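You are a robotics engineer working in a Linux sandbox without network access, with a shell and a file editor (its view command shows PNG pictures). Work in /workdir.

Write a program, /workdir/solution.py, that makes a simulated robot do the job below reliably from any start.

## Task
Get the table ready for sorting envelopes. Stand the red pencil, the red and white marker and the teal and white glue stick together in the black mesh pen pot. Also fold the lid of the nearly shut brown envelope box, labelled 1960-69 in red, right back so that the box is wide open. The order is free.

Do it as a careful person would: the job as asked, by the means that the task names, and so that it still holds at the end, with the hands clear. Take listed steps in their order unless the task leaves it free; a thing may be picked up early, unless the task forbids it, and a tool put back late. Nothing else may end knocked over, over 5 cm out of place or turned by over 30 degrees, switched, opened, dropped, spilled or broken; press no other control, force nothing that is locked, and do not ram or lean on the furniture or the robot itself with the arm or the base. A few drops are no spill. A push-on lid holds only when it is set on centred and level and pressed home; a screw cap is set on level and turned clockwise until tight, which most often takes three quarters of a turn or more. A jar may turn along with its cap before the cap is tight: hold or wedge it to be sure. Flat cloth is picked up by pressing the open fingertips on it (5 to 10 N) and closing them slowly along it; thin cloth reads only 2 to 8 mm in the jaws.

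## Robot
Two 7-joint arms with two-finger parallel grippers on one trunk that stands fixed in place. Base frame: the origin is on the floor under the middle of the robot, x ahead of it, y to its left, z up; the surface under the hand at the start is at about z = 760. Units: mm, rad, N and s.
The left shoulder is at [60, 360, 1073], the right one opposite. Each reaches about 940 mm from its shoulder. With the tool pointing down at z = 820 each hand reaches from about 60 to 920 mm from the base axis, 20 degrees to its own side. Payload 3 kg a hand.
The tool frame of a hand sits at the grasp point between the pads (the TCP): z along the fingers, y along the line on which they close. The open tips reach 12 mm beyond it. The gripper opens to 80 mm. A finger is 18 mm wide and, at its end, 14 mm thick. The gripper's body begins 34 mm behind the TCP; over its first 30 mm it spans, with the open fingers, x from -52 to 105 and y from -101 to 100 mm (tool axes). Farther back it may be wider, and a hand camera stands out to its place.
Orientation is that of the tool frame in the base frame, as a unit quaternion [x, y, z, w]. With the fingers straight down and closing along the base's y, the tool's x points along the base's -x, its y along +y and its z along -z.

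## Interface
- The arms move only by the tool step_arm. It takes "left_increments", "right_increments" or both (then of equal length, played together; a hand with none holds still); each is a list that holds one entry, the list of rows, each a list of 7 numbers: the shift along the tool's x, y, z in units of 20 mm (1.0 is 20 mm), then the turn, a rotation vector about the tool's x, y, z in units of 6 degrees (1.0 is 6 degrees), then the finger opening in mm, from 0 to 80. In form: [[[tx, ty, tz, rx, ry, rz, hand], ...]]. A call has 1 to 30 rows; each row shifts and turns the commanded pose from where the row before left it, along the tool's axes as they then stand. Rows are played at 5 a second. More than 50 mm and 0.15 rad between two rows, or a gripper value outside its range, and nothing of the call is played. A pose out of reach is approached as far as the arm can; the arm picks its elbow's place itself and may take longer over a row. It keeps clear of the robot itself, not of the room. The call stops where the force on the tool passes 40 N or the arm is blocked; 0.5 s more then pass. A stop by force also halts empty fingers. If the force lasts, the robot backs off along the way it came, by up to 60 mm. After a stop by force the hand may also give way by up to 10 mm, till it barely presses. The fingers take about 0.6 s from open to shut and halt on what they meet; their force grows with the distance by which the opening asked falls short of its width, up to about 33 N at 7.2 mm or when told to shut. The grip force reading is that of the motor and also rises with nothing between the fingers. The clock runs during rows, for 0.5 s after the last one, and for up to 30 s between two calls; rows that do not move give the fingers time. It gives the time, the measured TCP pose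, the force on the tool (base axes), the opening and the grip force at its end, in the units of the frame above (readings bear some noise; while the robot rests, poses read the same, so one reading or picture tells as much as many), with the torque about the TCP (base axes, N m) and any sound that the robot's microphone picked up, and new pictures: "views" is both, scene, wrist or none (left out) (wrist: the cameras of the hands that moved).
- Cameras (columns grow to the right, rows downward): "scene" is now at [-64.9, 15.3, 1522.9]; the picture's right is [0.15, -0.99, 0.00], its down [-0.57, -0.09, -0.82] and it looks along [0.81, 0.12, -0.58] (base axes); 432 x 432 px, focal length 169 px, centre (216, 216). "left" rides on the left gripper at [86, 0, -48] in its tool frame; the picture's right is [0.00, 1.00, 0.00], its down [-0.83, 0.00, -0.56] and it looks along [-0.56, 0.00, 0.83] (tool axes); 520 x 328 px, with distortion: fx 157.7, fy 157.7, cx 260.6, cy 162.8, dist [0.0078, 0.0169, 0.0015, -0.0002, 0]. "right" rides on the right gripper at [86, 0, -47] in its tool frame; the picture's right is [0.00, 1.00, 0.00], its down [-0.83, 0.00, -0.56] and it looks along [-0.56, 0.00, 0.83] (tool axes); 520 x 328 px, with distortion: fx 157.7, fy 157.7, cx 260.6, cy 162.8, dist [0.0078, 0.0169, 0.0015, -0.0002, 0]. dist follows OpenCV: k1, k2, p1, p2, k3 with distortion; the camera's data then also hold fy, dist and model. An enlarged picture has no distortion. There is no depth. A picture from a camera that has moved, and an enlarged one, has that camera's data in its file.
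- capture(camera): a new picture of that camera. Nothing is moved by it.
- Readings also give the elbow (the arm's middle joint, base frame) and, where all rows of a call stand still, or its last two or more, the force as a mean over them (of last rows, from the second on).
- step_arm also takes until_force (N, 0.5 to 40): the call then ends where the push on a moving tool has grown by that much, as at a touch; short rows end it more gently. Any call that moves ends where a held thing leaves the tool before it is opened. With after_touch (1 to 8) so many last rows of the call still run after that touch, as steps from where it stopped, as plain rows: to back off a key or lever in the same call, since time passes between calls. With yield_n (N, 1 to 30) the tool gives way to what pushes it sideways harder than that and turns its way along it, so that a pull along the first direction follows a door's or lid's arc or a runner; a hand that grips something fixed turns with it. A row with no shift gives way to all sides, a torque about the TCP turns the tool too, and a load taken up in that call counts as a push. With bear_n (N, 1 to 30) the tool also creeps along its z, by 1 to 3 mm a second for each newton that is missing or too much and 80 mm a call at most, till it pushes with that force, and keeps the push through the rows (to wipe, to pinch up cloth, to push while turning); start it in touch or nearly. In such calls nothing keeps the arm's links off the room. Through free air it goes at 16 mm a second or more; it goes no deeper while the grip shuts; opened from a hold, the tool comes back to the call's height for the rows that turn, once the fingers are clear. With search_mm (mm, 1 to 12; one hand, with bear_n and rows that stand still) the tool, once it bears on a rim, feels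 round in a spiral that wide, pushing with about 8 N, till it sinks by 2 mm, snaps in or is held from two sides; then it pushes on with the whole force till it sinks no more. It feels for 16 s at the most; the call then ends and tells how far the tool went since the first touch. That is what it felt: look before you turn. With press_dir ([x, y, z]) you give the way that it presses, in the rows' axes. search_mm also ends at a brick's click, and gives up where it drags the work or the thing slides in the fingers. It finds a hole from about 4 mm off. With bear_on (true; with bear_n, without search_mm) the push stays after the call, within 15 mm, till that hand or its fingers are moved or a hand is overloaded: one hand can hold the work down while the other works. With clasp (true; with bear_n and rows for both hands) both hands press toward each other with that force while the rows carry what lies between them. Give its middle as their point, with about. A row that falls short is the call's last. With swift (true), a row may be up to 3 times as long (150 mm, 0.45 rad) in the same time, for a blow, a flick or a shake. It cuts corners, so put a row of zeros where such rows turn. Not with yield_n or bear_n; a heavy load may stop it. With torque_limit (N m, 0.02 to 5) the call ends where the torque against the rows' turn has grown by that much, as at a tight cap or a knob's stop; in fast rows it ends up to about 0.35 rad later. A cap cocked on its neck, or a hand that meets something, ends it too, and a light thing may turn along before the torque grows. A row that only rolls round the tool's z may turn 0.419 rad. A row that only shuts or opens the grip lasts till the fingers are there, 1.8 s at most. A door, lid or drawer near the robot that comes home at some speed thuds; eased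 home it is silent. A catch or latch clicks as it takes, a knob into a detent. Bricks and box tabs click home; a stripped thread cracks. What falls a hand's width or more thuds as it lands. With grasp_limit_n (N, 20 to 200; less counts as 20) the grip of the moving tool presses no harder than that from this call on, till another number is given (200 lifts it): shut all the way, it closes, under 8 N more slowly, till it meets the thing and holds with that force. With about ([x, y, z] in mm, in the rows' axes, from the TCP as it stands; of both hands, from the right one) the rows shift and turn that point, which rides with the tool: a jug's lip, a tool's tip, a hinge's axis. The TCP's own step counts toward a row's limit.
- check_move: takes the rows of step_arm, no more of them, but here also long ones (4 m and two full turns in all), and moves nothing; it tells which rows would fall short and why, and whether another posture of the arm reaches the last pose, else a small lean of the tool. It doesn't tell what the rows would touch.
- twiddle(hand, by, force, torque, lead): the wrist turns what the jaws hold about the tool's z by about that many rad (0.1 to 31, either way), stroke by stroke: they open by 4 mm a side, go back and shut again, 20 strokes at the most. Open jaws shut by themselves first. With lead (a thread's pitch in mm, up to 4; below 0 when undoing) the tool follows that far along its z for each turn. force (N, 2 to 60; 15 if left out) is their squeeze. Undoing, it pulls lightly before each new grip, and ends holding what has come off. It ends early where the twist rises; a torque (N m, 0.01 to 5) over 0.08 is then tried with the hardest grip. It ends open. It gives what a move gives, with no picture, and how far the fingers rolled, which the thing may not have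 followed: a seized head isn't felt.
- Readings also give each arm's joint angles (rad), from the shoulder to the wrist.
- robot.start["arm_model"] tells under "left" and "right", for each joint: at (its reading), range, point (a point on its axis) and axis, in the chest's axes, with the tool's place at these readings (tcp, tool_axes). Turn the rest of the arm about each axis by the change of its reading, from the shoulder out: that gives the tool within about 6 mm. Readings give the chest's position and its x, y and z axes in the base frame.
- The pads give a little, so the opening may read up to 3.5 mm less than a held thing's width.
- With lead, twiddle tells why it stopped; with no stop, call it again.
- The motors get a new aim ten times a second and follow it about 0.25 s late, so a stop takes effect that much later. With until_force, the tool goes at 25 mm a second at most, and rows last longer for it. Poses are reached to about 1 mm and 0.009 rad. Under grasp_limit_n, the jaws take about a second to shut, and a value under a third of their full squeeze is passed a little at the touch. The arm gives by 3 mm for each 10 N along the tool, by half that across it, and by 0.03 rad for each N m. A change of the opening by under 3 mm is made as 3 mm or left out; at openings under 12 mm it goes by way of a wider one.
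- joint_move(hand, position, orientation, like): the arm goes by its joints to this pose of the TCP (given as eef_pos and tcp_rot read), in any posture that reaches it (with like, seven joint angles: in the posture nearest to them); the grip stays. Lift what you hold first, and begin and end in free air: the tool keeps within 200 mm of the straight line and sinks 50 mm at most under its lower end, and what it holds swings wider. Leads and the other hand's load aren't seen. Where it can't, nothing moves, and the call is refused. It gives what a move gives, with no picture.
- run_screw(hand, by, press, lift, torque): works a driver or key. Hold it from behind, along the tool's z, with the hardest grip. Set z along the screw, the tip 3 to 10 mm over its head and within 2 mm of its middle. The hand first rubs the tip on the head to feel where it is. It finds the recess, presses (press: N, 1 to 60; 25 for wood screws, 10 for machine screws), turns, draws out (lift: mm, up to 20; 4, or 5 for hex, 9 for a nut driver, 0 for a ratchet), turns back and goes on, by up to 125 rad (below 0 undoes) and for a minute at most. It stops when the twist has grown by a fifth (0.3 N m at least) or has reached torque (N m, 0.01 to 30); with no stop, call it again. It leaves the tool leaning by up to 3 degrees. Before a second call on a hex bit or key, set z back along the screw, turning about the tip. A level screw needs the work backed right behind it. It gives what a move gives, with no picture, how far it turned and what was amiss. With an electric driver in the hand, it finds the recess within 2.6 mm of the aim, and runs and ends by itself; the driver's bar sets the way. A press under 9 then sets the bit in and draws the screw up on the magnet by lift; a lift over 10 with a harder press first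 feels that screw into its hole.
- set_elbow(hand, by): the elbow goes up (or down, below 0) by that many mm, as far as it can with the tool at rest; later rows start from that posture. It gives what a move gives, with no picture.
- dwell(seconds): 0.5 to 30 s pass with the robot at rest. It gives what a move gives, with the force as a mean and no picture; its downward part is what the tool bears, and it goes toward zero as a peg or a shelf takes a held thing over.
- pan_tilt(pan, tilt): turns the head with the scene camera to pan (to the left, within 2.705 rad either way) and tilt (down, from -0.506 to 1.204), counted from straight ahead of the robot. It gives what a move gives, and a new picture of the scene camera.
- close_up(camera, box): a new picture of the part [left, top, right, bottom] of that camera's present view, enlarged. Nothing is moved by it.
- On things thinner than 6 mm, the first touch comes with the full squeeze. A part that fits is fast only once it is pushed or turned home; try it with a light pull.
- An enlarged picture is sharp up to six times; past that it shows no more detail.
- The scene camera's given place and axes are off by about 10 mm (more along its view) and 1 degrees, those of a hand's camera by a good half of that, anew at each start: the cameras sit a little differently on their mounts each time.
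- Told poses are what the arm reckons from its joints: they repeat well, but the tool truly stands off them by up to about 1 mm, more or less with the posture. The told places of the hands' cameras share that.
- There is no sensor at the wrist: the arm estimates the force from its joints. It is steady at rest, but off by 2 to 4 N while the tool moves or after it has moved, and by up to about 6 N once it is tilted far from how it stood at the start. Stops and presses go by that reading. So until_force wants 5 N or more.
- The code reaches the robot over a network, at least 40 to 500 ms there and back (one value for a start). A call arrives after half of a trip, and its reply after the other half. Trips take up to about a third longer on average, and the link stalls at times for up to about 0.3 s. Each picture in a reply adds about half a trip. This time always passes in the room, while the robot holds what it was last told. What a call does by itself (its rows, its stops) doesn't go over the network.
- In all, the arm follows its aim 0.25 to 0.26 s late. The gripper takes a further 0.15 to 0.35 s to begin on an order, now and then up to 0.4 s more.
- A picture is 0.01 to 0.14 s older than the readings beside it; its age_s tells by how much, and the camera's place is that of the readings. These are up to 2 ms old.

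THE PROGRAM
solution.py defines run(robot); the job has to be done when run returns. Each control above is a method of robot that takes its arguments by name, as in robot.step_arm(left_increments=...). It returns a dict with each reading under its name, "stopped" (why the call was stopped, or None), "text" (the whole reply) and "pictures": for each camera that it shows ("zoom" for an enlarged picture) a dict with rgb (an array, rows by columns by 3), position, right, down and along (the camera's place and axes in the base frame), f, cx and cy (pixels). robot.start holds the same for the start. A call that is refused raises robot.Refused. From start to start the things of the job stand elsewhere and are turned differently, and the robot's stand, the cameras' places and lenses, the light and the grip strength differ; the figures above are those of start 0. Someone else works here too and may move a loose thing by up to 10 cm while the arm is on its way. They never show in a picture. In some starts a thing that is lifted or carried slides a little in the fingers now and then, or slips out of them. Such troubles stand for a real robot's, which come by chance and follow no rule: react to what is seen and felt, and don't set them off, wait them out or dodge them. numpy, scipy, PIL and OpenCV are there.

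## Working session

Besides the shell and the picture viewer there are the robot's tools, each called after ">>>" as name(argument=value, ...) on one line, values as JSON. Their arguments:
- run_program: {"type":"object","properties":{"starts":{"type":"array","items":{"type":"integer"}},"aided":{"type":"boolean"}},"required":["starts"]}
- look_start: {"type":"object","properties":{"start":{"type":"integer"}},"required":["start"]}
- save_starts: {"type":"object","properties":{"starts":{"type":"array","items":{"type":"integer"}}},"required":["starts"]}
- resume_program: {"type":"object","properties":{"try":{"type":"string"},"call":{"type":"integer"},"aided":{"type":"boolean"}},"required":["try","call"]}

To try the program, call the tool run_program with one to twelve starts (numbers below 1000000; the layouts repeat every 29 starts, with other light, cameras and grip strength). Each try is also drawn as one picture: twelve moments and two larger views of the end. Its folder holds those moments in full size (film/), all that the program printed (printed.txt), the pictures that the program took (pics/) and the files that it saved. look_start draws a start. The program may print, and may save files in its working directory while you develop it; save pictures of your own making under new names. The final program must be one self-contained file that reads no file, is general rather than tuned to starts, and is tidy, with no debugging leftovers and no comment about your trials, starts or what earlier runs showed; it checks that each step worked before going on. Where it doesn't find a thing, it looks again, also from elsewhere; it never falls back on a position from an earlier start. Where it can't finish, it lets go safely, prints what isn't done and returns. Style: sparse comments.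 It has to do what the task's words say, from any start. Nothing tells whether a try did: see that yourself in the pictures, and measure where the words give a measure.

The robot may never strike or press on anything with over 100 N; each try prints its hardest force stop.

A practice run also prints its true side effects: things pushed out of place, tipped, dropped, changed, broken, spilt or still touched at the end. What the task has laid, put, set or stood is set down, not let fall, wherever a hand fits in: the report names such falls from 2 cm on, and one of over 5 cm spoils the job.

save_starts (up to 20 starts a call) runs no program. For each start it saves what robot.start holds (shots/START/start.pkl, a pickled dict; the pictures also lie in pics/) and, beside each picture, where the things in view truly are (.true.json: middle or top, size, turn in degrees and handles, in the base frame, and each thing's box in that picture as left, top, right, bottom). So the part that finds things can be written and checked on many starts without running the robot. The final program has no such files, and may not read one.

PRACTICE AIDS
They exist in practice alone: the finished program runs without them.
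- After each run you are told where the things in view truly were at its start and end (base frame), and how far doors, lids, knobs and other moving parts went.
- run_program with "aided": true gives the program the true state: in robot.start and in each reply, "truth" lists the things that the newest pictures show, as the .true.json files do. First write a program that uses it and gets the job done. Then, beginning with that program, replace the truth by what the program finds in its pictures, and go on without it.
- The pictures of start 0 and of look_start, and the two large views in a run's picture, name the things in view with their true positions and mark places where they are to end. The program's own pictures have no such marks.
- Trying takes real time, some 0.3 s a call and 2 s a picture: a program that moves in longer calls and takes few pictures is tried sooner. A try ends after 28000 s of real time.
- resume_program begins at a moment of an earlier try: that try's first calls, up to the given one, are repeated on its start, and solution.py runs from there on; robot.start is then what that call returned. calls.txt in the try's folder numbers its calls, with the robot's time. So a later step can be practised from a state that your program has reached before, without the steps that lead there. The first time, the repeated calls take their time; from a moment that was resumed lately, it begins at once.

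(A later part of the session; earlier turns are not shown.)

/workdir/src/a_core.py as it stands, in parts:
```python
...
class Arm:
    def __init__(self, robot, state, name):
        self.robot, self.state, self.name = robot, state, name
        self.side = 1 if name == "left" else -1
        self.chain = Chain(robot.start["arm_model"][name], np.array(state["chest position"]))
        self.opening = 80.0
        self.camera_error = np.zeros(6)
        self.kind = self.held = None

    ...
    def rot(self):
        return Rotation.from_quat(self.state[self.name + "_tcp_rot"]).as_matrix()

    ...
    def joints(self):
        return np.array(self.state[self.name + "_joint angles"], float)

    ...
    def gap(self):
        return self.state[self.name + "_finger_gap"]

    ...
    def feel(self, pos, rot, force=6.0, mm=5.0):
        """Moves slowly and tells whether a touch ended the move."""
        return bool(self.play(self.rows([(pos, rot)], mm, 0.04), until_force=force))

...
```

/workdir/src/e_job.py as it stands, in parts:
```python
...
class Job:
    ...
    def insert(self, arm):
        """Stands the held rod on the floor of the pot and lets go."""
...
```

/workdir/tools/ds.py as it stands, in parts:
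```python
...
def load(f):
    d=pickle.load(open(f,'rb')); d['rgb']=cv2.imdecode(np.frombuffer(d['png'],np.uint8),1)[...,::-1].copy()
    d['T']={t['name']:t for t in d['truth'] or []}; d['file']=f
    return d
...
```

>>> run_program(starts=[1,2,3,4,5,6,7,8,9,10,20,25], aided=true)

```text
start 1: the program ran to its end; ended at 293 s after 176 calls; force stops 0; side effects: none; picture: runs/015_start1/film.png
truly, at the start (base frame, mm): glue stick middle [475.0, 67.0, 808.0], turned -133.0 degrees; pen pot middle [383.0, -217.0, 809.0], turned 98.0 degrees; marker pen middle [433.0, -65.0, 769.0], turned -97.0 degrees; pencil middle [584.0, 64.0, 764.0], turned -56.0 degrees; sixties envelope box lid middle [839.0, 35.0, 907.0], turned to 18.2 degrees (shut 0.0, open 178.0); first-day cover stack middle [652.0, 372.0, 820.0], turned -91.0 degrees; first-day cover stack middle [665.0, 372.0, 820.0], turned -91.0 degrees; first-day cover stack middle [679.0, 372.0, 820.0], turned -91.0 degrees; first-day cover stack middle [692.0, 371.0, 820.0], turned -91.0 degrees; first-day cover stack middle [705.0, 371.0, 820.0], turned -91.0 degrees
truly, at the end (base frame, mm): glue stick middle [368.0, -224.0, 812.0], turned -133.0 degrees; pen pot middle [383.0, -217.0, 809.0], turned 98.0 degrees; marker pen middle [401.0, -217.0, 831.0], turned -4.0 degrees; pencil middle [391.0, -187.0, 850.0], turned -112.0 degrees; sixties envelope box lid middle [840.0, 254.0, 894.0], turned to 180.1 degrees (shut 0.0, open 178.0)
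truly, parts that move: sixties envelope box lid turns from 0 (shut) to 178 (open) degrees: 18.2 at the start, 18.2 to 180.1 on the way, 180.1 at the end
[55] glue l [469.  65.] 26 
[59] glue l [473.  66.] 0 
[83] foldlid
[114] mark l [440. -18.] 44 
   [127] check: left hand would fall short: row 18, 19 (row 18: the arm would meet the other arm; short by 13.0 mm and 0.052 rad; another posture of the arm reaches the last pose)
   [128] check: left hand would fall short: row 21 (row 21: the arm would meet the other arm; short by 81.0 mm and 0.0 rad; another posture of the arm reaches the last pose)
[148] penc r [551. 113.] 44 
Done.
real 412 cpu 16 calls 176

start 2: the program ran to its end; ended at 353 s after 207 calls; force stops 0; side effects: none; picture: runs/015_start2/film.png
truly, at the start (base frame, mm): glue stick middle [544.0, 91.0, 808.0], turned -1.0 degrees; pen pot middle [425.0, -132.0, 809.0], turned -92.0 degrees; marker pen middle [347.0, 4.0, 769.0], turned 53.0 degrees; pencil middle [582.0, -168.0, 764.0], turned -77.0 degrees; sixties envelope box lid middle [839.0, 35.0, 907.0], turned to 18.2 degrees (shut 0.0, open 178.0)
truly, at the end (base frame, mm): glue stick middle [447.0, -140.0, 812.0], turned -3.0 degrees; pen pot middle [425.0, -133.0, 809.0], turned -92.0 degrees; marker pen middle [422.0, -116.0, 831.0], turned -105.0 degrees; pencil middle [397.0, -147.0, 849.0], turned 11.0 degrees; sixties envelope box lid middle [840.0, 254.0, 894.0], turned to 180.1 degrees (shut 0.0, open 178.0)
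truly, parts that move: sixties envelope box lid turns from 0 (shut) to 178 (open) degrees: 18.2 at the start, 18.2 to 180.1 on the way, 180.1 at the end
[49] glue l [545.  89.] 0 
[55] glue l [539.  91.] 0 
[77] foldlid
[108] mark l [375.  43.] 44 
[112] mark l [374.  39.] 44 
[142] no grasp
[142] pushclear-pencil
[154] penc r [ 528. -273.] 0 relay
[164] setdown
[178] penc r [389.  91.] 44 
Done.
real 476 cpu 18 calls 207

start 3: the program ran to its end; ended at 325 s after 178 calls; force stops 0; side effects: none; picture: runs/015_start3/film.png
truly, at the start (base frame, mm): glue stick middle [524.0, -20.0, 808.0], turned -86.0 degrees; pen pot middle [306.0, -219.0, 809.0], turned -149.0 degrees; marker pen middle [381.0, -50.0, 769.0], turned -81.0 degrees; pencil middle [385.0, 119.0, 764.0], turned 71.0 degrees; sixties envelope box lid middle [789.0, 35.0, 907.0], turned to 18.2 degrees (shut 0.0, open 178.0); first-day cover stack middle [645.0, -138.0, 820.0], turned -88.0 degrees; first-day cover stack middle [656.0, -138.0, 820.0], turned -88.0 degrees; first-day cover stack middle [670.0, -137.0, 820.0], turned -88.0 degrees; first-day cover stack middle [686.0, -137.0, 820.0], turned -88.0 degrees; first-day cover stack middle [699.0, -137.0, 820.0], turned -88.0 degrees; first-day cover stack middle [711.0, -136.0, 820.0], turned -88.0 degrees; first-day cover stack middle [725.0, -136.0, 820.0], turned -88.0 degrees; first-day cover stack middle [738.0, -136.0, 820.0], turned -88.0 degrees; first-day cover middle [744.0, -135.0, 821.0], turned -88.0 degrees; first-day cover stack middle [752.0, -135.0, 820.0], turned -88.0 degrees; first-day cover stack middle [629.0, 372.0, 820.0], turned -91.0 degrees
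truly, at the end (base frame, mm): glue stick middle [324.0, -217.0, 812.0], turned -85.0 degrees; pen pot middle [306.0, -219.0, 809.0], turned -149.0 degrees; marker pen middle [285.0, -216.0, 831.0], turned -168.0 degrees; pencil middle [290.0, -246.0, 849.0], turned 47.0 degrees; sixties envelope box lid middle [789.0, 254.0, 894.0], turned to 180.1 degrees (shut 0.0, open 178.0)
truly, parts that move: sixties envelope box lid turns from 0 (shut) to 178 (open) degrees: 18.2 at the start, 18.2 to 180.1 on the way, 180.1 at the end
[58] glue l [524. -18.] 0 
[72] slid (np.int64(1), np.int64(19))
[83] foldlid
[114] mark l [374.  -2.] 26 
[147] penc l [365.  62.] 44 
Done.
real 440 cpu 16 calls 178

start 4: the program ran to its end; ended at 336 s after 212 calls; force stops 0; side effects: none; picture: runs/015_start4/film.png
truly, at the start (base frame, mm): glue stick middle [385.0, 439.0, 808.0], turned -38.0 degrees; pen pot middle [379.0, -338.0, 809.0], turned -20.0 degrees; marker pen middle [452.0, 32.0, 769.0], turned 109.0 degrees; pencil middle [469.0, 245.0, 764.0], turned 12.0 degrees; sixties envelope box lid middle [889.0, 85.0, 907.0], turned to 18.2 degrees (shut 0.0, open 178.0)
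truly, at the end (base frame, mm): glue stick middle [365.0, -351.0, 812.0], turned -175.0 degrees; pen pot middle [378.0, -341.0, 809.0], turned -20.0 degrees; marker pen middle [397.0, -343.0, 831.0], turned -114.0 degrees; pencil middle [372.0, -309.0, 849.0], turned -73.0 degrees; sixties envelope box lid middle [890.0, 304.0, 894.0], turned to 180.1 degrees (shut 0.0, open 178.0)
truly, parts that move: sixties envelope box lid turns from 0 (shut) to 178 (open) degrees: 18.2 at the start, 18.2 to 180.1 on the way, 180.1 at the end
[48] glue l [384. 437.] 0 
   [58] check: left hand would fall short: row 4, 5, 6, 7, 8, 9, 10, 11, 12, 13, 14, 15, 16, 17, 18, 19 (row 4: joint 7 at its end (1 is at the shoulder); short by 41.0 mm and 0.157 rad; another posture of the arm reaches the last pose)
   [59] check: left hand would fall short: row 4, 5, 6, 7, 8, 9, 10, 11, 12, 13, 14, 15 (row 4: joint 7 at its end (1 is at the shoulder); short by 26.0 mm and 0.017 rad; another posture of the arm reaches the last pose)
   [60] check: left hand would fall short: row 4, 5, 6, 7, 8, 9, 10, 11, 12, 13, 14, 15 (row 4: joint 7 at its end (1 is at the shoulder); short by 15.0 mm and 0.0 rad; another posture of the arm reaches the last pose)
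   [61] check: left hand would fall short: row 4, 5, 6, 7, 8, 9, 10, 11, 12, 13, 14, 15 (row 4: joint 7 at its end (1 is at the shoulder); short by 37.0 mm and 0.017 rad; another posture of the arm reaches the last pose)
   [62] check: left hand would fall short: row 5, 6, 7, 8, 9, 10, 11, 12, 13, 14, 15 (row 5: joint 7 at its end (1 is at the shoulder); short by 58.0 mm and 0.052 rad; another posture of the arm reaches the last pose)
   [63] check: left hand would fall short: row 4, 5, 6, 7, 8, 9, 10, 11, 12, 13, 14, 15 (row 4: joint 7 at its end (1 is at the shoulder); short by 46.0 mm and 0.052 rad; another posture of the arm reaches the last pose)
   [64] check: left hand would fall short: row 5, 6, 7, 8, 9, 10, 11, 12, 13, 14, 15 (row 5: joint 2, 7 at its end (1 is at the shoulder); short by 23.0 mm and 0.017 rad; another posture of the arm reaches the last pose)
   [65] check: left hand would fall short: row 4, 5, 6, 7, 8, 9, 10, 11, 12, 13, 14, 15, 16 (row 4: joint 7 at its end (1 is at the shoulder); short by 46.0 mm and 0.052 rad; another posture of the arm reaches the last pose)
the left arm cannot carry the glue stick there
[65] setdown
[85] glue l [441. -40.] 44 
[91] glue l [491.  -2.] 0 
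   [113] joint_move refused: it found no way there; nothing moved
the left arm cannot get there: it found no way there; nothing moved
[122] foldlid
[151] mark l [465. -15.] 44 
[183] penc r [409. 232.] 44 
Done.
real 458 cpu 17 calls 212

start 5: the program ran to its end; ended at 387 s after 230 calls; force stops 0; side effects: none; picture: runs/015_start5/film.png
truly, at the start (base frame, mm): glue stick middle [306.0, 228.0, 808.0], turned -54.0 degrees; pen pot middle [379.0, -289.0, 809.0], turned -110.0 degrees; marker pen middle [579.0, -132.0, 769.0], turned 48.0 degrees; pencil middle [512.0, 34.0, 764.0], turned -77.0 degrees; sixties envelope box lid middle [839.0, -65.0, 907.0], turned to 18.2 degrees (shut 0.0, open 178.0); first-day cover stack middle [695.0, -238.0, 820.0], turned -88.0 degrees; first-day cover stack middle [706.0, -238.0, 820.0], turned -88.0 degrees; first-day cover stack middle [720.0, -237.0, 820.0], turned -88.0 degrees; first-day cover stack middle [736.0, -237.0, 820.0], turned -88.0 degrees
truly, at the end (base frame, mm): glue stick middle [399.0, -281.0, 812.0], turned 163.0 degrees; pen pot middle [379.0, -289.0, 809.0], turned -110.0 degrees; marker pen middle [371.0, -273.0, 831.0], turned -35.0 degrees; pencil middle [374.0, -303.0, 834.0], turned 70.0 degrees; sixties envelope box lid middle [840.0, 154.0, 894.0], turned to 180.1 degrees (shut 0.0, open 178.0)
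truly, parts that move: sixties envelope box lid turns from 0 (shut) to 178 (open) degrees: 18.2 at the start, 18.2 to 180.1 on the way, 180.1 at the end
[71] glue r [307. 228.] 25 
[84] slid (np.int64(3), np.int64(7))
[94] foldlid
[123] mark l [ 547. -168.] 35 
[129] mark l [ 547. -170.] 35 
[136] mark r [ 533. -232.] 0 relay
[149] setdown
[163] mark l [364. -25.] 44 
[195] penc l [500.  93.] 44 
[201] penc l [497.  92.] 44 
Done.
real 508 cpu 20 calls 230

start 6: the program ran to its end; ended at 304 s after 176 calls; force stops 0; side effects: none; picture: runs/015_start6/film.png
truly, at the start (base frame, mm): glue stick middle [554.0, 262.0, 808.0], turned -106.0 degrees; pen pot middle [480.0, -180.0, 809.0], turned 110.0 degrees; marker pen middle [376.0, -60.0, 769.0], turned 90.0 degrees; pencil middle [494.0, -47.0, 764.0], turned -41.0 degrees; sixties envelope box lid middle [839.0, 35.0, 907.0], turned to 18.2 degrees (shut 0.0, open 178.0); first-day cover stack middle [652.0, 372.0, 820.0], turned -91.0 degrees; first-day cover stack middle [665.0, 372.0, 820.0], turned -91.0 degrees; first-day cover stack middle [679.0, 372.0, 820.0], turned -91.0 degrees; first-day cover stack middle [692.0, 371.0, 820.0], turned -91.0 degrees; first-day cover stack middle [705.0, 371.0, 820.0], turned -91.0 degrees
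truly, at the end (base frame, mm): glue stick middle [498.0, -187.0, 812.0], turned -106.0 degrees; pen pot middle [480.0, -180.0, 809.0], turned 110.0 degrees; marker pen middle [478.0, -164.0, 831.0], turned 122.0 degrees; pencil middle [474.0, 2.0, 764.0], turned -40.0 degrees; sixties envelope box lid middle [840.0, 254.0, 894.0], turned to 180.1 degrees (shut 0.0, open 178.0)
truly, parts that move: sixties envelope box lid turns from 0 (shut) to 178 (open) degrees: 18.2 at the start, 18.2 to 180.1 on the way, 180.1 at the end
[66] glue l [554. 262.] 0 
[89] foldlid
[120] mark l [449.  -8.] 0 
[125] mark r [377. -14.] 44 
[156] penc r [449.  -8.] 44 
   [168] step_arm stopped: stopped in row 10 (right hand): the held thing left the tool; the commanded pose is now the measured one
the right arm was stopped: stopped in row 10 (right hand): the held thing left the tool; the commanded pose is now the measured one
[168] setdown
the pencil slipped out of the fingers
Done.
real 403 cpu 15 calls 176

start 7: the program ran to its end; ended at 438 s after 257 calls; force stops 0; side effects: none; picture: runs/015_start7/film.png
truly, at the start (base frame, mm): glue stick middle [412.0, 250.0, 808.0], turned -100.0 degrees; pen pot middle [329.0, -203.0, 809.0], turned -136.0 degrees; marker pen middle [394.0, 3.0, 769.0], turned 96.0 degrees; pencil middle [323.0, 154.0, 764.0], turned 77.0 degrees; sixties envelope box lid middle [789.0, 35.0, 907.0], turned to 18.2 degrees (shut 0.0, open 178.0)
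truly, at the end (base frame, mm): glue stick middle [349.0, -201.0, 812.0], turned -57.0 degrees; pen pot middle [330.0, -201.0, 809.0], turned -136.0 degrees; marker pen middle [322.0, -186.0, 831.0], turned 137.0 degrees; pencil middle [340.0, -215.0, 836.0], turned 158.0 degrees; sixties envelope box lid middle [789.0, 254.0, 894.0], turned to 180.1 degrees (shut 0.0, open 178.0)
truly, parts that move: sixties envelope box lid turns from 0 (shut) to 178 (open) degrees: 18.2 at the start, 18.2 to 180.1 on the way, 180.1 at the end
of the arm reaches the last pose)
   [228] check: left hand would fall short: row 1 (row 1: the arm is stretched; short by 18.0 mm and 0.0 rad; another posture of the arm reaches the last pose)
   [229] check: left hand would fall short: row 1 (row 1: the arm is stretched; short by 18.0 mm and 0.0 rad; another posture of the arm reaches the last pose)
   [230] check: left hand would fall short: row 1 (row 1: the arm is stretched; short by 18.0 mm and 0.0 rad; another posture of the arm reaches the last pose)
   [231] check: left hand would fall short: row 1 (row 1: the arm is stretched; short by 18.0 mm and 0.0 rad; another posture of the arm reaches the last pose)
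   [232] check: left hand would fall short: row 1, 13, 14 (row 1: the arm is stretched; short by 18.0 mm and 0.0 rad; another posture of the arm reaches the last pose)
   [233] check: left hand would fall short: row 1, 9, 10, 11, 12, 13, 14, 15, 16, 17, 18 (row 1: the arm is stretched; short by 18.0 mm and 0.0 rad; another posture of the arm reaches the last pose)
the left arm cannot carry the pencil there
[233] setdown
   [235] check: left hand would fall short: row 1 (row 1: the arm is stretched; short by 18.0 mm and 0.0 rad; another posture of the arm reaches the last pose)
   [236] check: left hand would fall short: row 1 (row 1: the arm is stretched; short by 18.0 mm and 0.0 rad; another posture of the arm reaches the last pose)
   [237] check: left hand would fall short: row 1 (row 1: the arm is stretched; short by 18.0 mm and 0.0 rad; another posture of the arm reaches the last pose)
   [238] check: left hand would fall short: row 1 (row 1: the arm is stretched; short by 18.0 mm and 0.0 rad; another posture of the arm reaches the last pose)
   [239] check: left hand would fall short: row 1 (row 1: the arm is stretched; short by 18.0 mm and 0.0 rad; another posture of the arm reaches the last pose)
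   [240] check: left hand would fall short: row 1 (row 1: the arm is stretched; short by 18.0 mm and 0.0 rad; another posture of the arm reaches the last pose)
   [241] check: left hand would fall short: row 1, 13, 14 (row 1: the arm is stretched; short by 18.0 mm and 0.0 rad; another posture of the arm reaches the last pose)
   [242] check: left hand would fall short: row 1, 9, 10, 11, 12, 13, 14, 15, 16, 17, 18 (row 1: the arm is stretched; short by 18.0 mm and 0.0 rad; another posture of the arm reaches the last pose)
the left arm cannot carry the pencil there
Done.
real 535 cpu 20 calls 257

start 8: the program ran to its end; ended at 401 s after 243 calls; force stops 0; side effects: none; picture: runs/015_start8/film.png
truly, at the start (base frame, mm): glue stick middle [406.0, 148.0, 808.0], turned 130.0 degrees; pen pot middle [331.0, -189.0, 809.0], turned -1.0 degrees; marker pen middle [317.0, -47.0, 769.0], turned 162.0 degrees; pencil middle [527.0, -171.0, 764.0], turned -137.0 degrees; sixties envelope box lid middle [789.0, 35.0, 907.0], turned to 18.2 degrees (shut 0.0, open 178.0)
truly, at the end (base frame, mm): glue stick middle [318.0, -183.0, 812.0], turned 177.0 degrees; pen pot middle [331.0, -189.0, 809.0], turned -1.0 degrees; marker pen middle [350.0, -188.0, 831.0], turned 169.0 degrees; pencil middle [391.0, 0.0, 764.0], turned 0.0 degrees; sixties envelope box lid middle [790.0, 254.0, 894.0], turned to 180.1 degrees (shut 0.0, open 178.0)
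truly, parts that move: sixties envelope box lid turns from 0 (shut) to 178 (open) degrees: 18.2 at the start, 18.2 to 180.1 on the way, 180.1 at the end
other posture of the arm reaches the last pose)
   [60] check: left hand would fall short: row 11, 12, 13, 14 (row 11: joint 1 at its end (1 is at the shoulder); short by 30.0 mm and 0.017 rad; another posture of the arm reaches the last pose)
   [61] check: left hand would fall short: row 11, 12, 13, 14, 15 (row 11: joint 1 at its end (1 is at the shoulder); short by 4.0 mm and 0.0 rad; another posture of the arm reaches the last pose)
   [62] check: left hand would fall short: row 11, 12, 13, 14, 15 (row 11: joint 1 at its end (1 is at the shoulder); short by 6.0 mm and 0.017 rad; another posture of the arm reaches the last pose)
   [63] check: left hand would fall short: row 12, 13, 14, 15, 16 (row 12: joint 1 at its end (1 is at the shoulder); short by 8.0 mm and 0.017 rad; another posture of the arm reaches the last pose)
   [64] check: left hand would fall short: row 12, 13, 14, 15, 16 (row 12: joint 1 at its end (1 is at the shoulder); short by 10.0 mm and 0.017 rad; another posture of the arm reaches the last pose)
   [65] check: left hand would fall short: row 12, 13, 14, 15, 16, 17 (row 12: joint 7 at its end (1 is at the shoulder); short by 18.0 mm and 0.07 rad; another posture of the arm reaches the last pose)
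the left arm cannot carry the glue stick there
[65] setdown
[69] slid (np.int64(-1), np.int64(11))
   [70] step_arm stopped: stopped in row 3 (left hand): the held thing left the tool; the commanded pose is now the measured one
the left arm was stopped: stopped in row 3 (left hand): the held thing left the tool; the commanded pose is now the measured one
[70] setdown
the glue stick slipped out of the fingers
[95] glue l [429.  85.] 0 
[118] foldlid
[149] mark l [272. -33.] 44 
[181] penc l [ 501. -195.] 0 relay
[193] setdown
[207] penc l [447.  31.] 26 
   [218] check: left hand would fall short: row 12, 13 (row 12: the arm would meet the other arm; short by 61.0 mm and 0.279 rad; no clear posture reaches the last pose from here; it does with the tool turned by [-0.262, 0.314, -0.332] rad about the base axes)
   [219] check: left hand would fall short: row 12, 13 (row 12: the arm would meet the other arm; short by 44.0 mm and 0.262 rad; no clear posture reaches the last pose from here)
   [220] check: left hand would fall short: row 14, 15 (row 14: the arm would meet the other arm; short by 28.0 mm and 0.14 rad; another posture of the arm reaches the last pose)
the pen pot is not where it was
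[225] setdown
Done.
real 522 cpu 18 calls 243

start 9: the program ran to its end; ended at 547 s after 261 calls; force stops 0; side effects: none; picture: runs/015_start9/film.png
truly, at the start (base frame, mm): glue stick middle [523.0, 163.0, 808.0], turned 106.0 degrees; pen pot middle [558.0, -220.0, 809.0], turned 104.0 degrees; marker pen middle [590.0, -19.0, 769.0], turned -43.0 degrees; pencil middle [571.0, 214.0, 764.0], turned 89.0 degrees; sixties envelope box lid middle [889.0, 85.0, 907.0], turned to 18.2 degrees (shut 0.0, open 178.0)
truly, at the end (base frame, mm): glue stick middle [540.0, -222.0, 812.0], turned 106.0 degrees; pen pot middle [558.0, -220.0, 809.0], turned 104.0 degrees; marker pen middle [575.0, -220.0, 831.0], turned 118.0 degrees; pencil middle [651.0, 342.0, 764.0], turned 90.0 degrees; sixties envelope box lid middle [890.0, 304.0, 894.0], turned to 180.1 degrees (shut 0.0, open 178.0)
truly, parts that move: sixties envelope box lid turns from 0 (shut) to 178 (open) degrees: 18.2 at the start, 18.2 to 180.1 on the way, 180.1 at the end
[49] glue l [525. 164.] 0 
[74] foldlid
[105] mark r [557.  15.] 44 
[135] penc l [570. 155.] 44 
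[143] no grasp
[143] pushclear-pencil
[165] no grasp
[165] pushclear-pencil
the hand has no room at the pencil
[175] no grasp
[175] pushclear-pencil
the hand has no room at the pencil
[182] no grasp
[182] pushclear-pencil
the hand has no room at the pencil
[189] no grasp
[189] pushclear-pencil
the hand has no room at the pencil
[196] no grasp
[196] pushclear-pencil
the hand has no room at the pencil
[203] no grasp
[203] pushclear-pencil
the hand has no room at the pencil
[210] no grasp
[210] pushclear-pencil
the hand has no room at the pencil
[217] no grasp
[217] pushclear-pencil
the hand has no room at the pencil
[224] no grasp
[224] pushclear-pencil
the hand has no room at the pencil
[231] no grasp
[231] pushclear-pencil
the hand has no room at the pencil
[238] no grasp
[238] pushclear-pencil
the hand has no room at the pencil
[245] no grasp
[245] pushclear-pencil
the hand has no room at the pencil
[252] no grasp
[252] pushclear-pencil
the hand has no room at the pencil
[259] no grasp
[259] pushclear-pencil
the hand has no room at the pencil
Not done: the pencil is not in the pen pot
real 627 cpu 55 calls 261

start 10: the program ran to its end; ended at 307 s after 186 calls; force stops 0; side effects: none; picture: runs/015_start10/film.png
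truly, at the start (base frame, mm): glue stick middle [514.0, 233.0, 808.0], turned -68.0 degrees; pen pot middle [553.0, -245.0, 809.0], turned -136.0 degrees; marker pen middle [346.0, -19.0, 769.0], turned 140.0 degrees; pencil middle [569.0, 49.0, 764.0], turned 49.0 degrees; sixties envelope box lid middle [839.0, 35.0, 907.0], turned to 18.2 degrees (shut 0.0, open 178.0); first-day cover stack middle [652.0, 372.0, 820.0], turned -91.0 degrees; first-day cover stack middle [665.0, 372.0, 820.0], turned -91.0 degrees; first-day cover stack middle [679.0, 372.0, 820.0], turned -91.0 degrees; first-day cover stack middle [692.0, 371.0, 820.0], turned -91.0 degrees; first-day cover stack middle [705.0, 371.0, 820.0], turned -91.0 degrees; first-day cover stack middle [720.0, 371.0, 820.0], turned -91.0 degrees; first-day cover stack middle [734.0, 371.0, 820.0], turned -91.0 degrees; first-day cover stack middle [695.0, -138.0, 820.0], turned -88.0 degrees; first-day cover stack middle [745.0, 371.0, 820.0], turned -91.0 degrees; first-day cover stack middle [706.0, -138.0, 820.0], turned -88.0 degrees; first-day cover stack middle [757.0, 371.0, 820.0], turned -91.0 degrees
truly, at the end (base frame, mm): glue stick middle [531.0, -247.0, 812.0], turned -67.0 degrees; pen pot middle [553.0, -246.0, 809.0], turned -136.0 degrees; marker pen middle [556.0, -251.0, 826.0], turned 113.0 degrees; pencil middle [584.0, -238.0, 849.0], turned 175.0 degrees; sixties envelope box lid middle [840.0, 254.0, 894.0], turned to 180.1 degrees (shut 0.0, open 178.0)
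truly, parts that move: sixties envelope box lid turns from 0 (shut) to 178 (open) degrees: 18.2 at the start, 18.2 to 180.1 on the way, 180.1 at the end
[51] glue r [514. 232.] 0 
[57] glue r [517. 234.] 0 
[79] foldlid
[108] mark l [382. -52.] 44 
[123] slid (np.int64(-10), np.int64(-26))
[148] no grasp
[148] pushclear-marker
the hand has no room at the marker
[155] penc l [530.   3.] 44 
Not done: the marker is not in the pen pot
real 420 cpu 16 calls 186

start 20: the program ran to its end; ended at 930 s after 627 calls; force stops 0; side effects: none; picture: runs/015_start20/film.png
truly, at the start (base frame, mm): glue stick middle [344.0, 311.0, 808.0], turned -84.0 degrees; pen pot middle [476.0, -301.0, 809.0], turned 78.0 degrees; marker pen middle [394.0, 18.0, 769.0], turned 72.0 degrees; pencil middle [572.0, -168.0, 764.0], turned 14.0 degrees; sixties envelope box lid middle [839.0, 35.0, 907.0], turned to 18.2 degrees (shut 0.0, open 178.0); first-day cover stack middle [695.0, -138.0, 820.0], turned -88.0 degrees; first-day cover stack middle [652.0, 372.0, 820.0], turned -91.0 degrees
truly, at the end (base frame, mm): glue stick middle [344.0, 311.0, 808.0], turned -84.0 degrees; pen pot middle [476.0, -301.0, 809.0], turned 78.0 degrees; marker pen middle [474.0, -302.0, 831.0], turned 2.0 degrees; pencil middle [497.0, -277.0, 849.0], turned -129.0 degrees; sixties envelope box lid middle [840.0, 254.0, 894.0], turned to 180.1 degrees (shut 0.0, open 178.0)
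truly, parts that move: sixties envelope box lid turns from 0 (shut) to 178 (open) degrees: 18.2 at the start, 18.2 to 180.1 on the way, 180.1 at the end
und no way there; nothing moved
the right arm cannot get there: it found no way there; nothing moved
   [194] joint_move refused: it found no way there; nothing moved
the right arm cannot get there: it found no way there; nothing moved
   [219] joint_move refused: it found no way there; nothing moved
the right arm cannot get there: it found no way there; nothing moved
   [244] joint_move refused: it found no way there; nothing moved
the right arm cannot get there: it found no way there; nothing moved
   [269] joint_move refused: it found no way there; nothing moved
the right arm cannot get there: it found no way there; nothing moved
   [294] joint_move refused: it found no way there; nothing moved
the right arm cannot get there: it found no way there; nothing moved
   [319] joint_move refused: it found no way there; nothing moved
the right arm cannot get there: it found no way there; nothing moved
   [344] joint_move refused: it found no way there; nothing moved
the right arm cannot get there: it found no way there; nothing moved
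   [369] joint_move refused: it found no way there; nothing moved
the right arm cannot get there: it found no way there; nothing moved
   [394] joint_move refused: it found no way there; nothing moved
the right arm cannot get there: it found no way there; nothing moved
[394] foldlid
[426] mark l [377. -28.] 44 
[436] mark l [452. -10.] 44 
[450] slid (np.int64(-7), np.int64(0))
[466] penc l [ 539. -177.] 0 relay
[478] setdown
[492] penc l [381.   1.] 44 
   [504] step_arm stopped: stopped in row 17 (left hand): the held thing left the tool; the commanded pose is now the measured one
the left arm was stopped: stopped in row 17 (left hand): the held thing left the tool; the commanded pose is now the measured one
[504] setdown
the pencil slipped out of the fingers
[513] penc l [ 476. -142.] 0 relay
[523] setdown
[524] slid (np.int64(3), np.int64(2))
[527] slid (np.int64(0), np.int64(-3))
[537] penc l [389. -31.] 44 
   [549] step_arm stopped: stopped in row 4 (left hand): the held thing left the tool; the commanded pose is now the measured one
the left arm was stopped: stopped in row 4 (left hand): the held thing left the tool; the commanded pose is now the measured one
[549] setdown
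the pencil slipped out of the fingers
[559] penc l [383. -32.] 26 
the pen pot is not where it was
[576] setdown
[580] slid (np.int64(-4), np.int64(4))
[596] penc l [412. -48.] 44 
Not done: the glue stick is not in the pen pot
real 958 cpu 48 calls 627

start 25: the program ran to its end; ended at 375 s after 196 calls; force stops 0; side effects: none; picture: runs/015_start25/film.png
truly, at the start (base frame, mm): glue stick middle [579.0, 298.0, 808.0], turned -178.0 degrees; pen pot middle [477.0, -84.0, 809.0], turned -138.0 degrees; marker pen middle [617.0, -65.0, 769.0], turned -94.0 degrees; pencil middle [594.0, 33.0, 764.0], turned 6.0 degrees; sixties envelope box lid middle [889.0, 35.0, 907.0], turned to 18.2 degrees (shut 0.0, open 178.0); first-day cover stack middle [702.0, 372.0, 820.0], turned -91.0 degrees; first-day cover stack middle [715.0, 372.0, 820.0], turned -91.0 degrees; first-day cover stack middle [729.0, 372.0, 820.0], turned -91.0 degrees
truly, at the end (base frame, mm): glue stick middle [492.0, -140.0, 812.0], turned 162.0 degrees; pen pot middle [479.0, -123.0, 809.0], turned -157.0 degrees; marker pen middle [486.0, -107.0, 831.0], turned -39.0 degrees; pencil middle [448.0, -120.0, 849.0], turned -18.0 degrees; sixties envelope box lid middle [889.0, 253.0, 894.0], turned to 180.1 degrees (shut 0.0, open 178.0)
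truly, parts that move: sixties envelope box lid turns from 0 (shut) to 178 (open) degrees: 18.2 at the start, 18.2 to 180.1 on the way, 180.1 at the end
[48] glue l [578. 301.] 0 
[71] foldlid
[102] no grasp
[102] pushclear-marker
[115] mark r [ 537. -143.] 44 
the right arm fell short
[132] mark l [546. -50.] 44 
[165] penc l [533.  28.] 35 
Done.
real 487 cpu 16 calls 196
```

```bash
cd /workdir && cat > tools/lg.py <<'EOF'
# lg.py rundir from to : call log
import sys,pickle,numpy as np
sys.path.insert(0,'tools')
from scipy.spatial.transform import Rotation as R
np.set_printoptions(precision=2,suppress=True,linewidth=220)
log=pickle.load(open(sys.argv[1]+'/log.pk','rb')); a,b=int(sys.argv[2]),int(sys.argv[3])
prev=None
for n,name,kw,s,tr,stop,tag in log:
    if a<=n<=b:
        out=f"{n} {s['time_s']:.0f}s {name} [{tag}] "+' '.join(f'{k}={np.round(v,2).tolist() if not isinstance(v,str) else v}' for k,v in kw.items() if k in('until_force','position','hand','like'))
        for arm in('left','right'):
            if prev is None or n==a or np.abs(np.subtract(prev[arm+'_joint angles'],s[arm+'_joint angles'])).max()>0.003 or abs(prev[arm+'_finger_gap']-s[arm+'_finger_gap'])>0.5:
                r=R.from_quat(s[arm+'_tcp_rot']).as_matrix(); az,t=np.degrees([np.arctan2(r[0,1],-r[1,1]),np.arctan2(r[2,0],-r[2,2])])
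                out+=f"\n      {arm[0]} {np.round(s[arm+'_eef_pos']).astype(int).tolist()} az{az:.0f} t{t:.0f} gap{s[arm+'_finger_gap']} q{np.round(s[arm+'_joint angles'],2).tolist()} F{np.round(s[arm+'_wrist_force']).astype(int).tolist()}"
        print(out,stop[:70] if stop else '')
    prev=s
EOF
grep -v "check:" runs/015_start20/printed.txt | head -20; python tools/lg.py runs/015_start20 40 100 | grep -v close_up; python - <<'EOF'
import pickle
s=pickle.load(open('/workdir/shots/0/start.pkl','rb')); print(s['arm_model']['left']); print(s['arm_model']['right'])
EOF
```

```text
   [69] joint_move refused: it found no way there; nothing moved
the right arm cannot get there: it found no way there; nothing moved
   [94] joint_move refused: it found no way there; nothing moved
the right arm cannot get there: it found no way there; nothing moved
   [119] joint_move refused: it found no way there; nothing moved
the right arm cannot get there: it found no way there; nothing moved
   [144] joint_move refused: it found no way there; nothing moved
the right arm cannot get there: it found no way there; nothing moved
   [169] joint_move refused: it found no way there; nothing moved
the right arm cannot get there: it found no way there; nothing moved
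   [194] joint_move refused: it found no way there; nothing moved
the right arm cannot get there: it found no way there; nothing moved
   [219] joint_move refused: it found no way there; nothing moved
the right arm cannot get there: it found no way there; nothing moved
   [244] joint_move refused: it found no way there; nothing moved
the right arm cannot get there: it found no way there; nothing moved
   [269] joint_move refused: it found no way there; nothing moved
the right arm cannot get there: it found no way there; nothing moved
   [294] joint_move refused: it found no way there; nothing moved
the right arm cannot get there: it found no way there; nothing moved
40 72s step_arm [inspectpot] 
      l [301, 679, 1200] az180 t0 gap80.0 q[-0.79, -0.51, -0.11, 2.24, -0.06, 1.41, -0.87] F[0, 0, 2]
      r [542, 30, 1073] az-179 t0 gap80.0 q[0.75, 0.22, -0.08, 1.78, 0.02, 1.15, 0.65] F[-1, 1, -2] 
41 75s joint_move [inspectpot] hand=right position=[521.85, -292.8, 1073.0] like=[0.3, 0.14, -0.19, 1.86, 0.08, 1.74, 0.09]
      r [522, -292, 1073] az180 t34 gap80.0 q[0.38, 0.14, -0.28, 1.85, 0.09, 1.74, 0.08] F[-1, 1, -1] 
42 76s step_arm [inspectpot] 
      r [521, -294, 1073] az180 t34 gap80.0 q[0.38, 0.14, -0.28, 1.86, 0.09, 1.74, 0.08] F[1, 0, -1] 
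44 80s joint_move [locate-glue] hand=right position=[300.0, -680.0, 1200.0] like=[-0.82, -0.51, -0.09, 2.24, -0.04, 1.41, -0.89]
      r [300, -680, 1200] az-180 t0 gap80.0 q[-0.78, -0.51, -0.11, 2.24, -0.06, 1.41, -0.88] F[2, 1, -2] 
45 81s step_arm [locate-glue]  
46 84s joint_move [locate-glue] hand=left position=[378.38, 278.47, 1062.83] like=[0.36, -0.28, -0.03, 2.36, -0.12, 1.64, -0.17]
      l [378, 278, 1062] az150 t34 gap80.0 q[0.34, -0.28, -0.01, 2.37, -0.12, 1.64, -0.17] F[0, -2, 2] 
47 85s step_arm [locate-glue] 
      l [379, 280, 1064] az150 t34 gap80.0 q[0.34, -0.27, -0.02, 2.36, -0.11, 1.65, -0.17] F[0, -4, 2] 
49 88s joint_move [survey] hand=left position=[300.0, 680.0, 1200.0] like=[-0.82, -0.51, -0.09, 2.24, -0.04, 1.4, -0.89]
      l [300, 680, 1200] az180 t-0 gap80.0 q[-0.79, -0.51, -0.11, 2.24, -0.05, 1.41, -0.88] F[0, 1, 3] 
50 89s step_arm [survey] 
      l [300, 680, 1200] az180 t0 gap80.0 q[-0.79, -0.51, -0.11, 2.24, -0.06, 1.4, -0.87] F[0, 1, 2] 
51 90s pan_tilt [survey]  
55 95s joint_move [locate-glue] hand=left position=[378.11, 278.41, 1062.83] like=[0.36, -0.28, -0.03, 2.36, -0.12, 1.64, -0.17]
      l [378, 278, 1062] az150 t34 gap80.0 q[0.35, -0.28, -0.02, 2.36, -0.12, 1.64, -0.17] F[-1, -2, 3] 
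56 96s step_arm [locate-glue]  
58 99s joint_move [locate-glue] hand=left position=[300.0, 680.0, 1200.0] like=[-0.82, -0.51, -0.09, 2.24, -0.04, 1.4, -0.89]
      l [300, 680, 1200] az180 t-0 gap80.0 q[-0.79, -0.51, -0.11, 2.24, -0.05, 1.41, -0.88] F[1, 1, 1] 
59 100s step_arm [locate-glue] 
      l [301, 680, 1200] az180 t0 gap80.0 q[-0.79, -0.5, -0.11, 2.24, -0.05, 1.41, -0.88] F[0, 1, 1] 
60 103s joint_move [locate-glue] hand=right position=[534.1, -142.21, 1063.0] like=[0.49, 0.12, 0.12, 1.94, -0.49, 1.47, -0.81]
      r [534, -142, 1063] az-90 t34 gap80.0 q[0.48, 0.13, 0.13, 1.94, -0.5, 1.47, -0.81] F[2, 1, -1] 
61 104s step_arm [locate-glue]  
63 107s joint_move [locate-glue] hand=right position=[381.37, 62.02, 1063.0] like=[0.98, 0.14, 0.13, 1.92, -0.51, 1.46, -0.84]
      r [381, 62, 1063] az-60 t34 gap80.0 q[0.94, 0.14, 0.17, 1.92, -0.51, 1.46, -0.83] F[3, -1, -1] 
64 108s step_arm [locate-glue] 
      r [381, 62, 1063] az-60 t34 gap80.0 q[0.94, 0.14, 0.17, 1.92, -0.51, 1.45, -0.83] F[3, 0, -2] 
66 110s joint_move [locate-glue] hand=right position=[494.58, 195.67, 1063.0] like=[1.07, 0.5, -0.03, 1.44, -0.61, 1.26, -1.36]
      r [494, 196, 1063] az-30 t34 gap80.0 q[1.05, 0.51, 0.0, 1.44, -0.63, 1.27, -1.35] F[1, 0, 0] 
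67 111s step_arm [locate-glue] 
      r [495, 196, 1063] az-30 t34 gap80.0 q[1.05, 0.51, 0.0, 1.44, -0.63, 1.26, -1.35] F[2, 0, -2] 
70 113s step_arm [inspectpot] 
      r [495, 196, 1073] az-30 t34 gap80.0 q[1.05, 0.5, 0.0, 1.42, -0.62, 1.28, -1.36] F[1, 0, -2] 
71 116s joint_move [inspectpot] hand=right position=[477.16, -246.92, 1073.0] like=[0.53, -0.19, -0.04, 2.29, -0.54, 1.38, -0.89]
      r [477, -247, 1073] az-90 t34 gap80.0 q[0.55, -0.19, -0.06, 2.3, -0.54, 1.38, -0.89] F[1, 2, 1] 
72 117s step_arm [inspectpot] 
      r [477, -247, 1073] az-90 t34 gap80.0 q[0.55, -0.19, -0.06, 2.29, -0.54, 1.38, -0.88] F[0, 2, 1] 
74 120s joint_move [survey] hand=right position=[300.0, -680.0, 1200.0] like=[-0.82, -0.51, -0.09, 2.24, -0.04, 1.41, -0.89]
      r [300, -680, 1200] az-180 t-0 gap80.0 q[-0.79, -0.51, -0.11, 2.24, -0.05, 1.41, -0.88] F[0, 2, -1] 
75 121s step_arm [survey] 
      r [301, -680, 1200] az180 t-0 gap80.0 q[-0.79, -0.51, -0.11, 2.24, -0.05, 1.4, -0.87] F[1, 3, -2] 
76 122s pan_tilt [survey]  
80 127s joint_move [locate-glue] hand=left position=[378.3, 278.45, 1062.83] like=[0.36, -0.28, -0.03, 2.36, -0.12, 1.64, -0.17]
      l [378, 278, 1063] az150 t34 gap80.0 q[0.35, -0.28, -0.02, 2.36, -0.12, 1.64, -0.17] F[2, -3, 1]
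      r [300, -680, 1200] az180 t-0 gap80.0 q[-0.79, -0.51, -0.1, 2.25, -0.06, 1.4, -0.87] F[-2, 1, 0] 
81 128s step_arm [locate-glue] 
      l [379, 279, 1063] az150 t34 gap80.0 q[0.35, -0.27, -0.03, 2.36, -0.11, 1.65, -0.18] F[1, -3, 1] 
83 131s joint_move [locate-glue] hand=left position=[300.0, 680.0, 1200.0] like=[-0.82, -0.51, -0.09, 2.24, -0.04, 1.4, -0.89]
      l [300, 680, 1200] az-180 t-0 gap80.0 q[-0.79, -0.51, -0.11, 2.24, -0.05, 1.4, -0.88] F[-1, -1, 2] 
84 132s step_arm [locate-glue]  
85 135s joint_move [locate-glue] hand=right position=[534.1, -142.21, 1063.0] like=[0.49, 0.12, 0.12, 1.94, -0.49, 1.47, -0.81]
      r [534, -142, 1063] az-90 t34 gap80.0 q[0.46, 0.13, 0.16, 1.93, -0.5, 1.47, -0.81] F[0, 1, -2] 
86 136s step_arm [locate-glue]  
88 140s joint_move [locate-glue] hand=right position=[381.37, 62.02, 1063.0] like=[0.98, 0.14, 0.13, 1.92, -0.51, 1.46, -0.84]
      r [382, 61, 1063] az-60 t34 gap80.0 q[0.95, 0.14, 0.15, 1.92, -0.51, 1.46, -0.83] F[2, 3, 1] 
89 141s step_arm [locate-glue] 
      r [381, 62, 1063] az-60 t34 gap80.0 q[0.95, 0.14, 0.16, 1.92, -0.52, 1.46, -0.83] F[2, 0, 0] 
91 144s joint_move [locate-glue] hand=right position=[494.58, 195.67, 1063.0] like=[1.07, 0.5, -0.03, 1.44, -0.61, 1.26, -1.36]
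      r [495, 195, 1063] az-30 t34 gap80.0 q[1.05, 0.51, -0.0, 1.44, -0.62, 1.27, -1.36] F[0, 2, 0] 
92 145s step_arm [locate-glue] 
      r [494, 196, 1063] az-30 t34 gap80.0 q[1.05, 0.5, -0.0, 1.45, -0.63, 1.25, -1.35] F[2, 1, -2] 
95 147s step_arm [inspectpot] 
      r [494, 196, 1073] az-30 t34 gap80.0 q[1.05, 0.5, -0.0, 1.44, -0.63, 1.27, -1.36] F[0, 2, -2] 
96 149s joint_move [inspectpot] hand=right position=[477.16, -246.9, 1073.0] like=[0.53, -0.19, -0.04, 2.29, -0.54, 1.38, -0.89]
      r [477, -247, 1073] az-90 t34 gap80.0 q[0.55, -0.19, -0.07, 2.29, -0.54, 1.38, -0.88] F[3, 2, 1] 
97 150s step_arm [inspectpot]  
99 154s joint_move [survey] hand=right position=[300.0, -680.0, 1200.0] like=[-0.82, -0.51, -0.09, 2.24, -0.04, 1.41, -0.89]
      l [300, 680, 1200] az180 t0 gap80.0 q[-0.79, -0.5, -0.11, 2.24, -0.06, 1.41, -0.87] F[0, 0, 2]
      r [300, -680, 1200] az-180 t-0 gap80.0 q[-0.79, -0.51, -0.11, 2.24, -0.05, 1.41, -0.88] F[1, 2, -2] 
100 155s step_arm [survey] 
      r [300, -680, 1200] az180 t0 gap80.0 q[-0.79, -0.51, -0.1, 2.24, -0.06, 1.4, -0.87] F[1, 1, 2] 
{'at': [0.00785, -0.31573, -0.03229, 1.85249, -0.00733, 1.60535, -0.02042], 'range': [[-2.86234, 2.86234], [-1.72788, 1.72788], [-2.86234, 2.86234], [0.10472, 3.03687], [-2.86234, 2.86234], [-0.57596, 3.12414], [-3.64774, 2.07694]], 'point': [[60.0, 360.0, 0.0], [60.0, 360.0, 0.0], [-38.1, 360.8, 300.4], [40.3, 362.8, 326.0], [421.2, 372.5, 421.4], [421.2, 372.5, 421.4], [509.1, 374.2, 314.3]], 'axis': [[0.0, 0.0, -1.0], [0.0079, 1.0, 0.0], [0.3104, -0.0024, -0.9506], [-0.0229, 0.9997, -0.01], [-0.9992, -0.0232, -0.0337], [-0.0231, 0.9997, -0.0027], [0.0007, 0.0028, 1.0]], 'slides': [False, False, False, False, False, False, False], 'tcp': [509.0, 374.0, 214.3], 'tool_axes': [[-1.0, -0.0027, 0.0007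], [-0.0027, 1.0, -0.0028], [-0.0007, -0.0028, -1.0]]}
{'at': [0.29618, 0.0857, 0.08412, 1.5865, -0.00716, 1.46992, 0.38083], 'range': [[-2.86234, 2.86234], [-1.72788, 1.72788], [-2.86234, 2.86234], [0.10472, 3.03687], [-2.86234, 2.86234], [-0.57596, 3.12414], [-3.64774, 2.07694]], 'point': [[60.0, -360.0, 0.0], [60.0, -360.0, 0.0], [85.9, -352.1, 314.8], [162.2, -321.6, 307.8], [524.8, -177.1, 351.2], [524.8, -177.1, 351.2], [606.5, -144.4, 244.2]], 'axis': [[0.0, 0.0, 1.0], [-0.2918, 0.9565, 0.0], [0.0819, 0.025, 0.9963], [-0.3709, 0.9287, 0.0072], [0.9237, 0.3697, -0.1008], [-0.3716, 0.9284, 0.0], [-0.0001, 0.0, -1.0]], 'slides': [False, False, False, False, False, False, False], 'tcp': [606.5, -144.4, 144.2], 'tool_axes': [[-1.0, 0.0, 0.0001], [0.0, 1.0, 0.0], [-0.0001, 0.0, -1.0]]}
```

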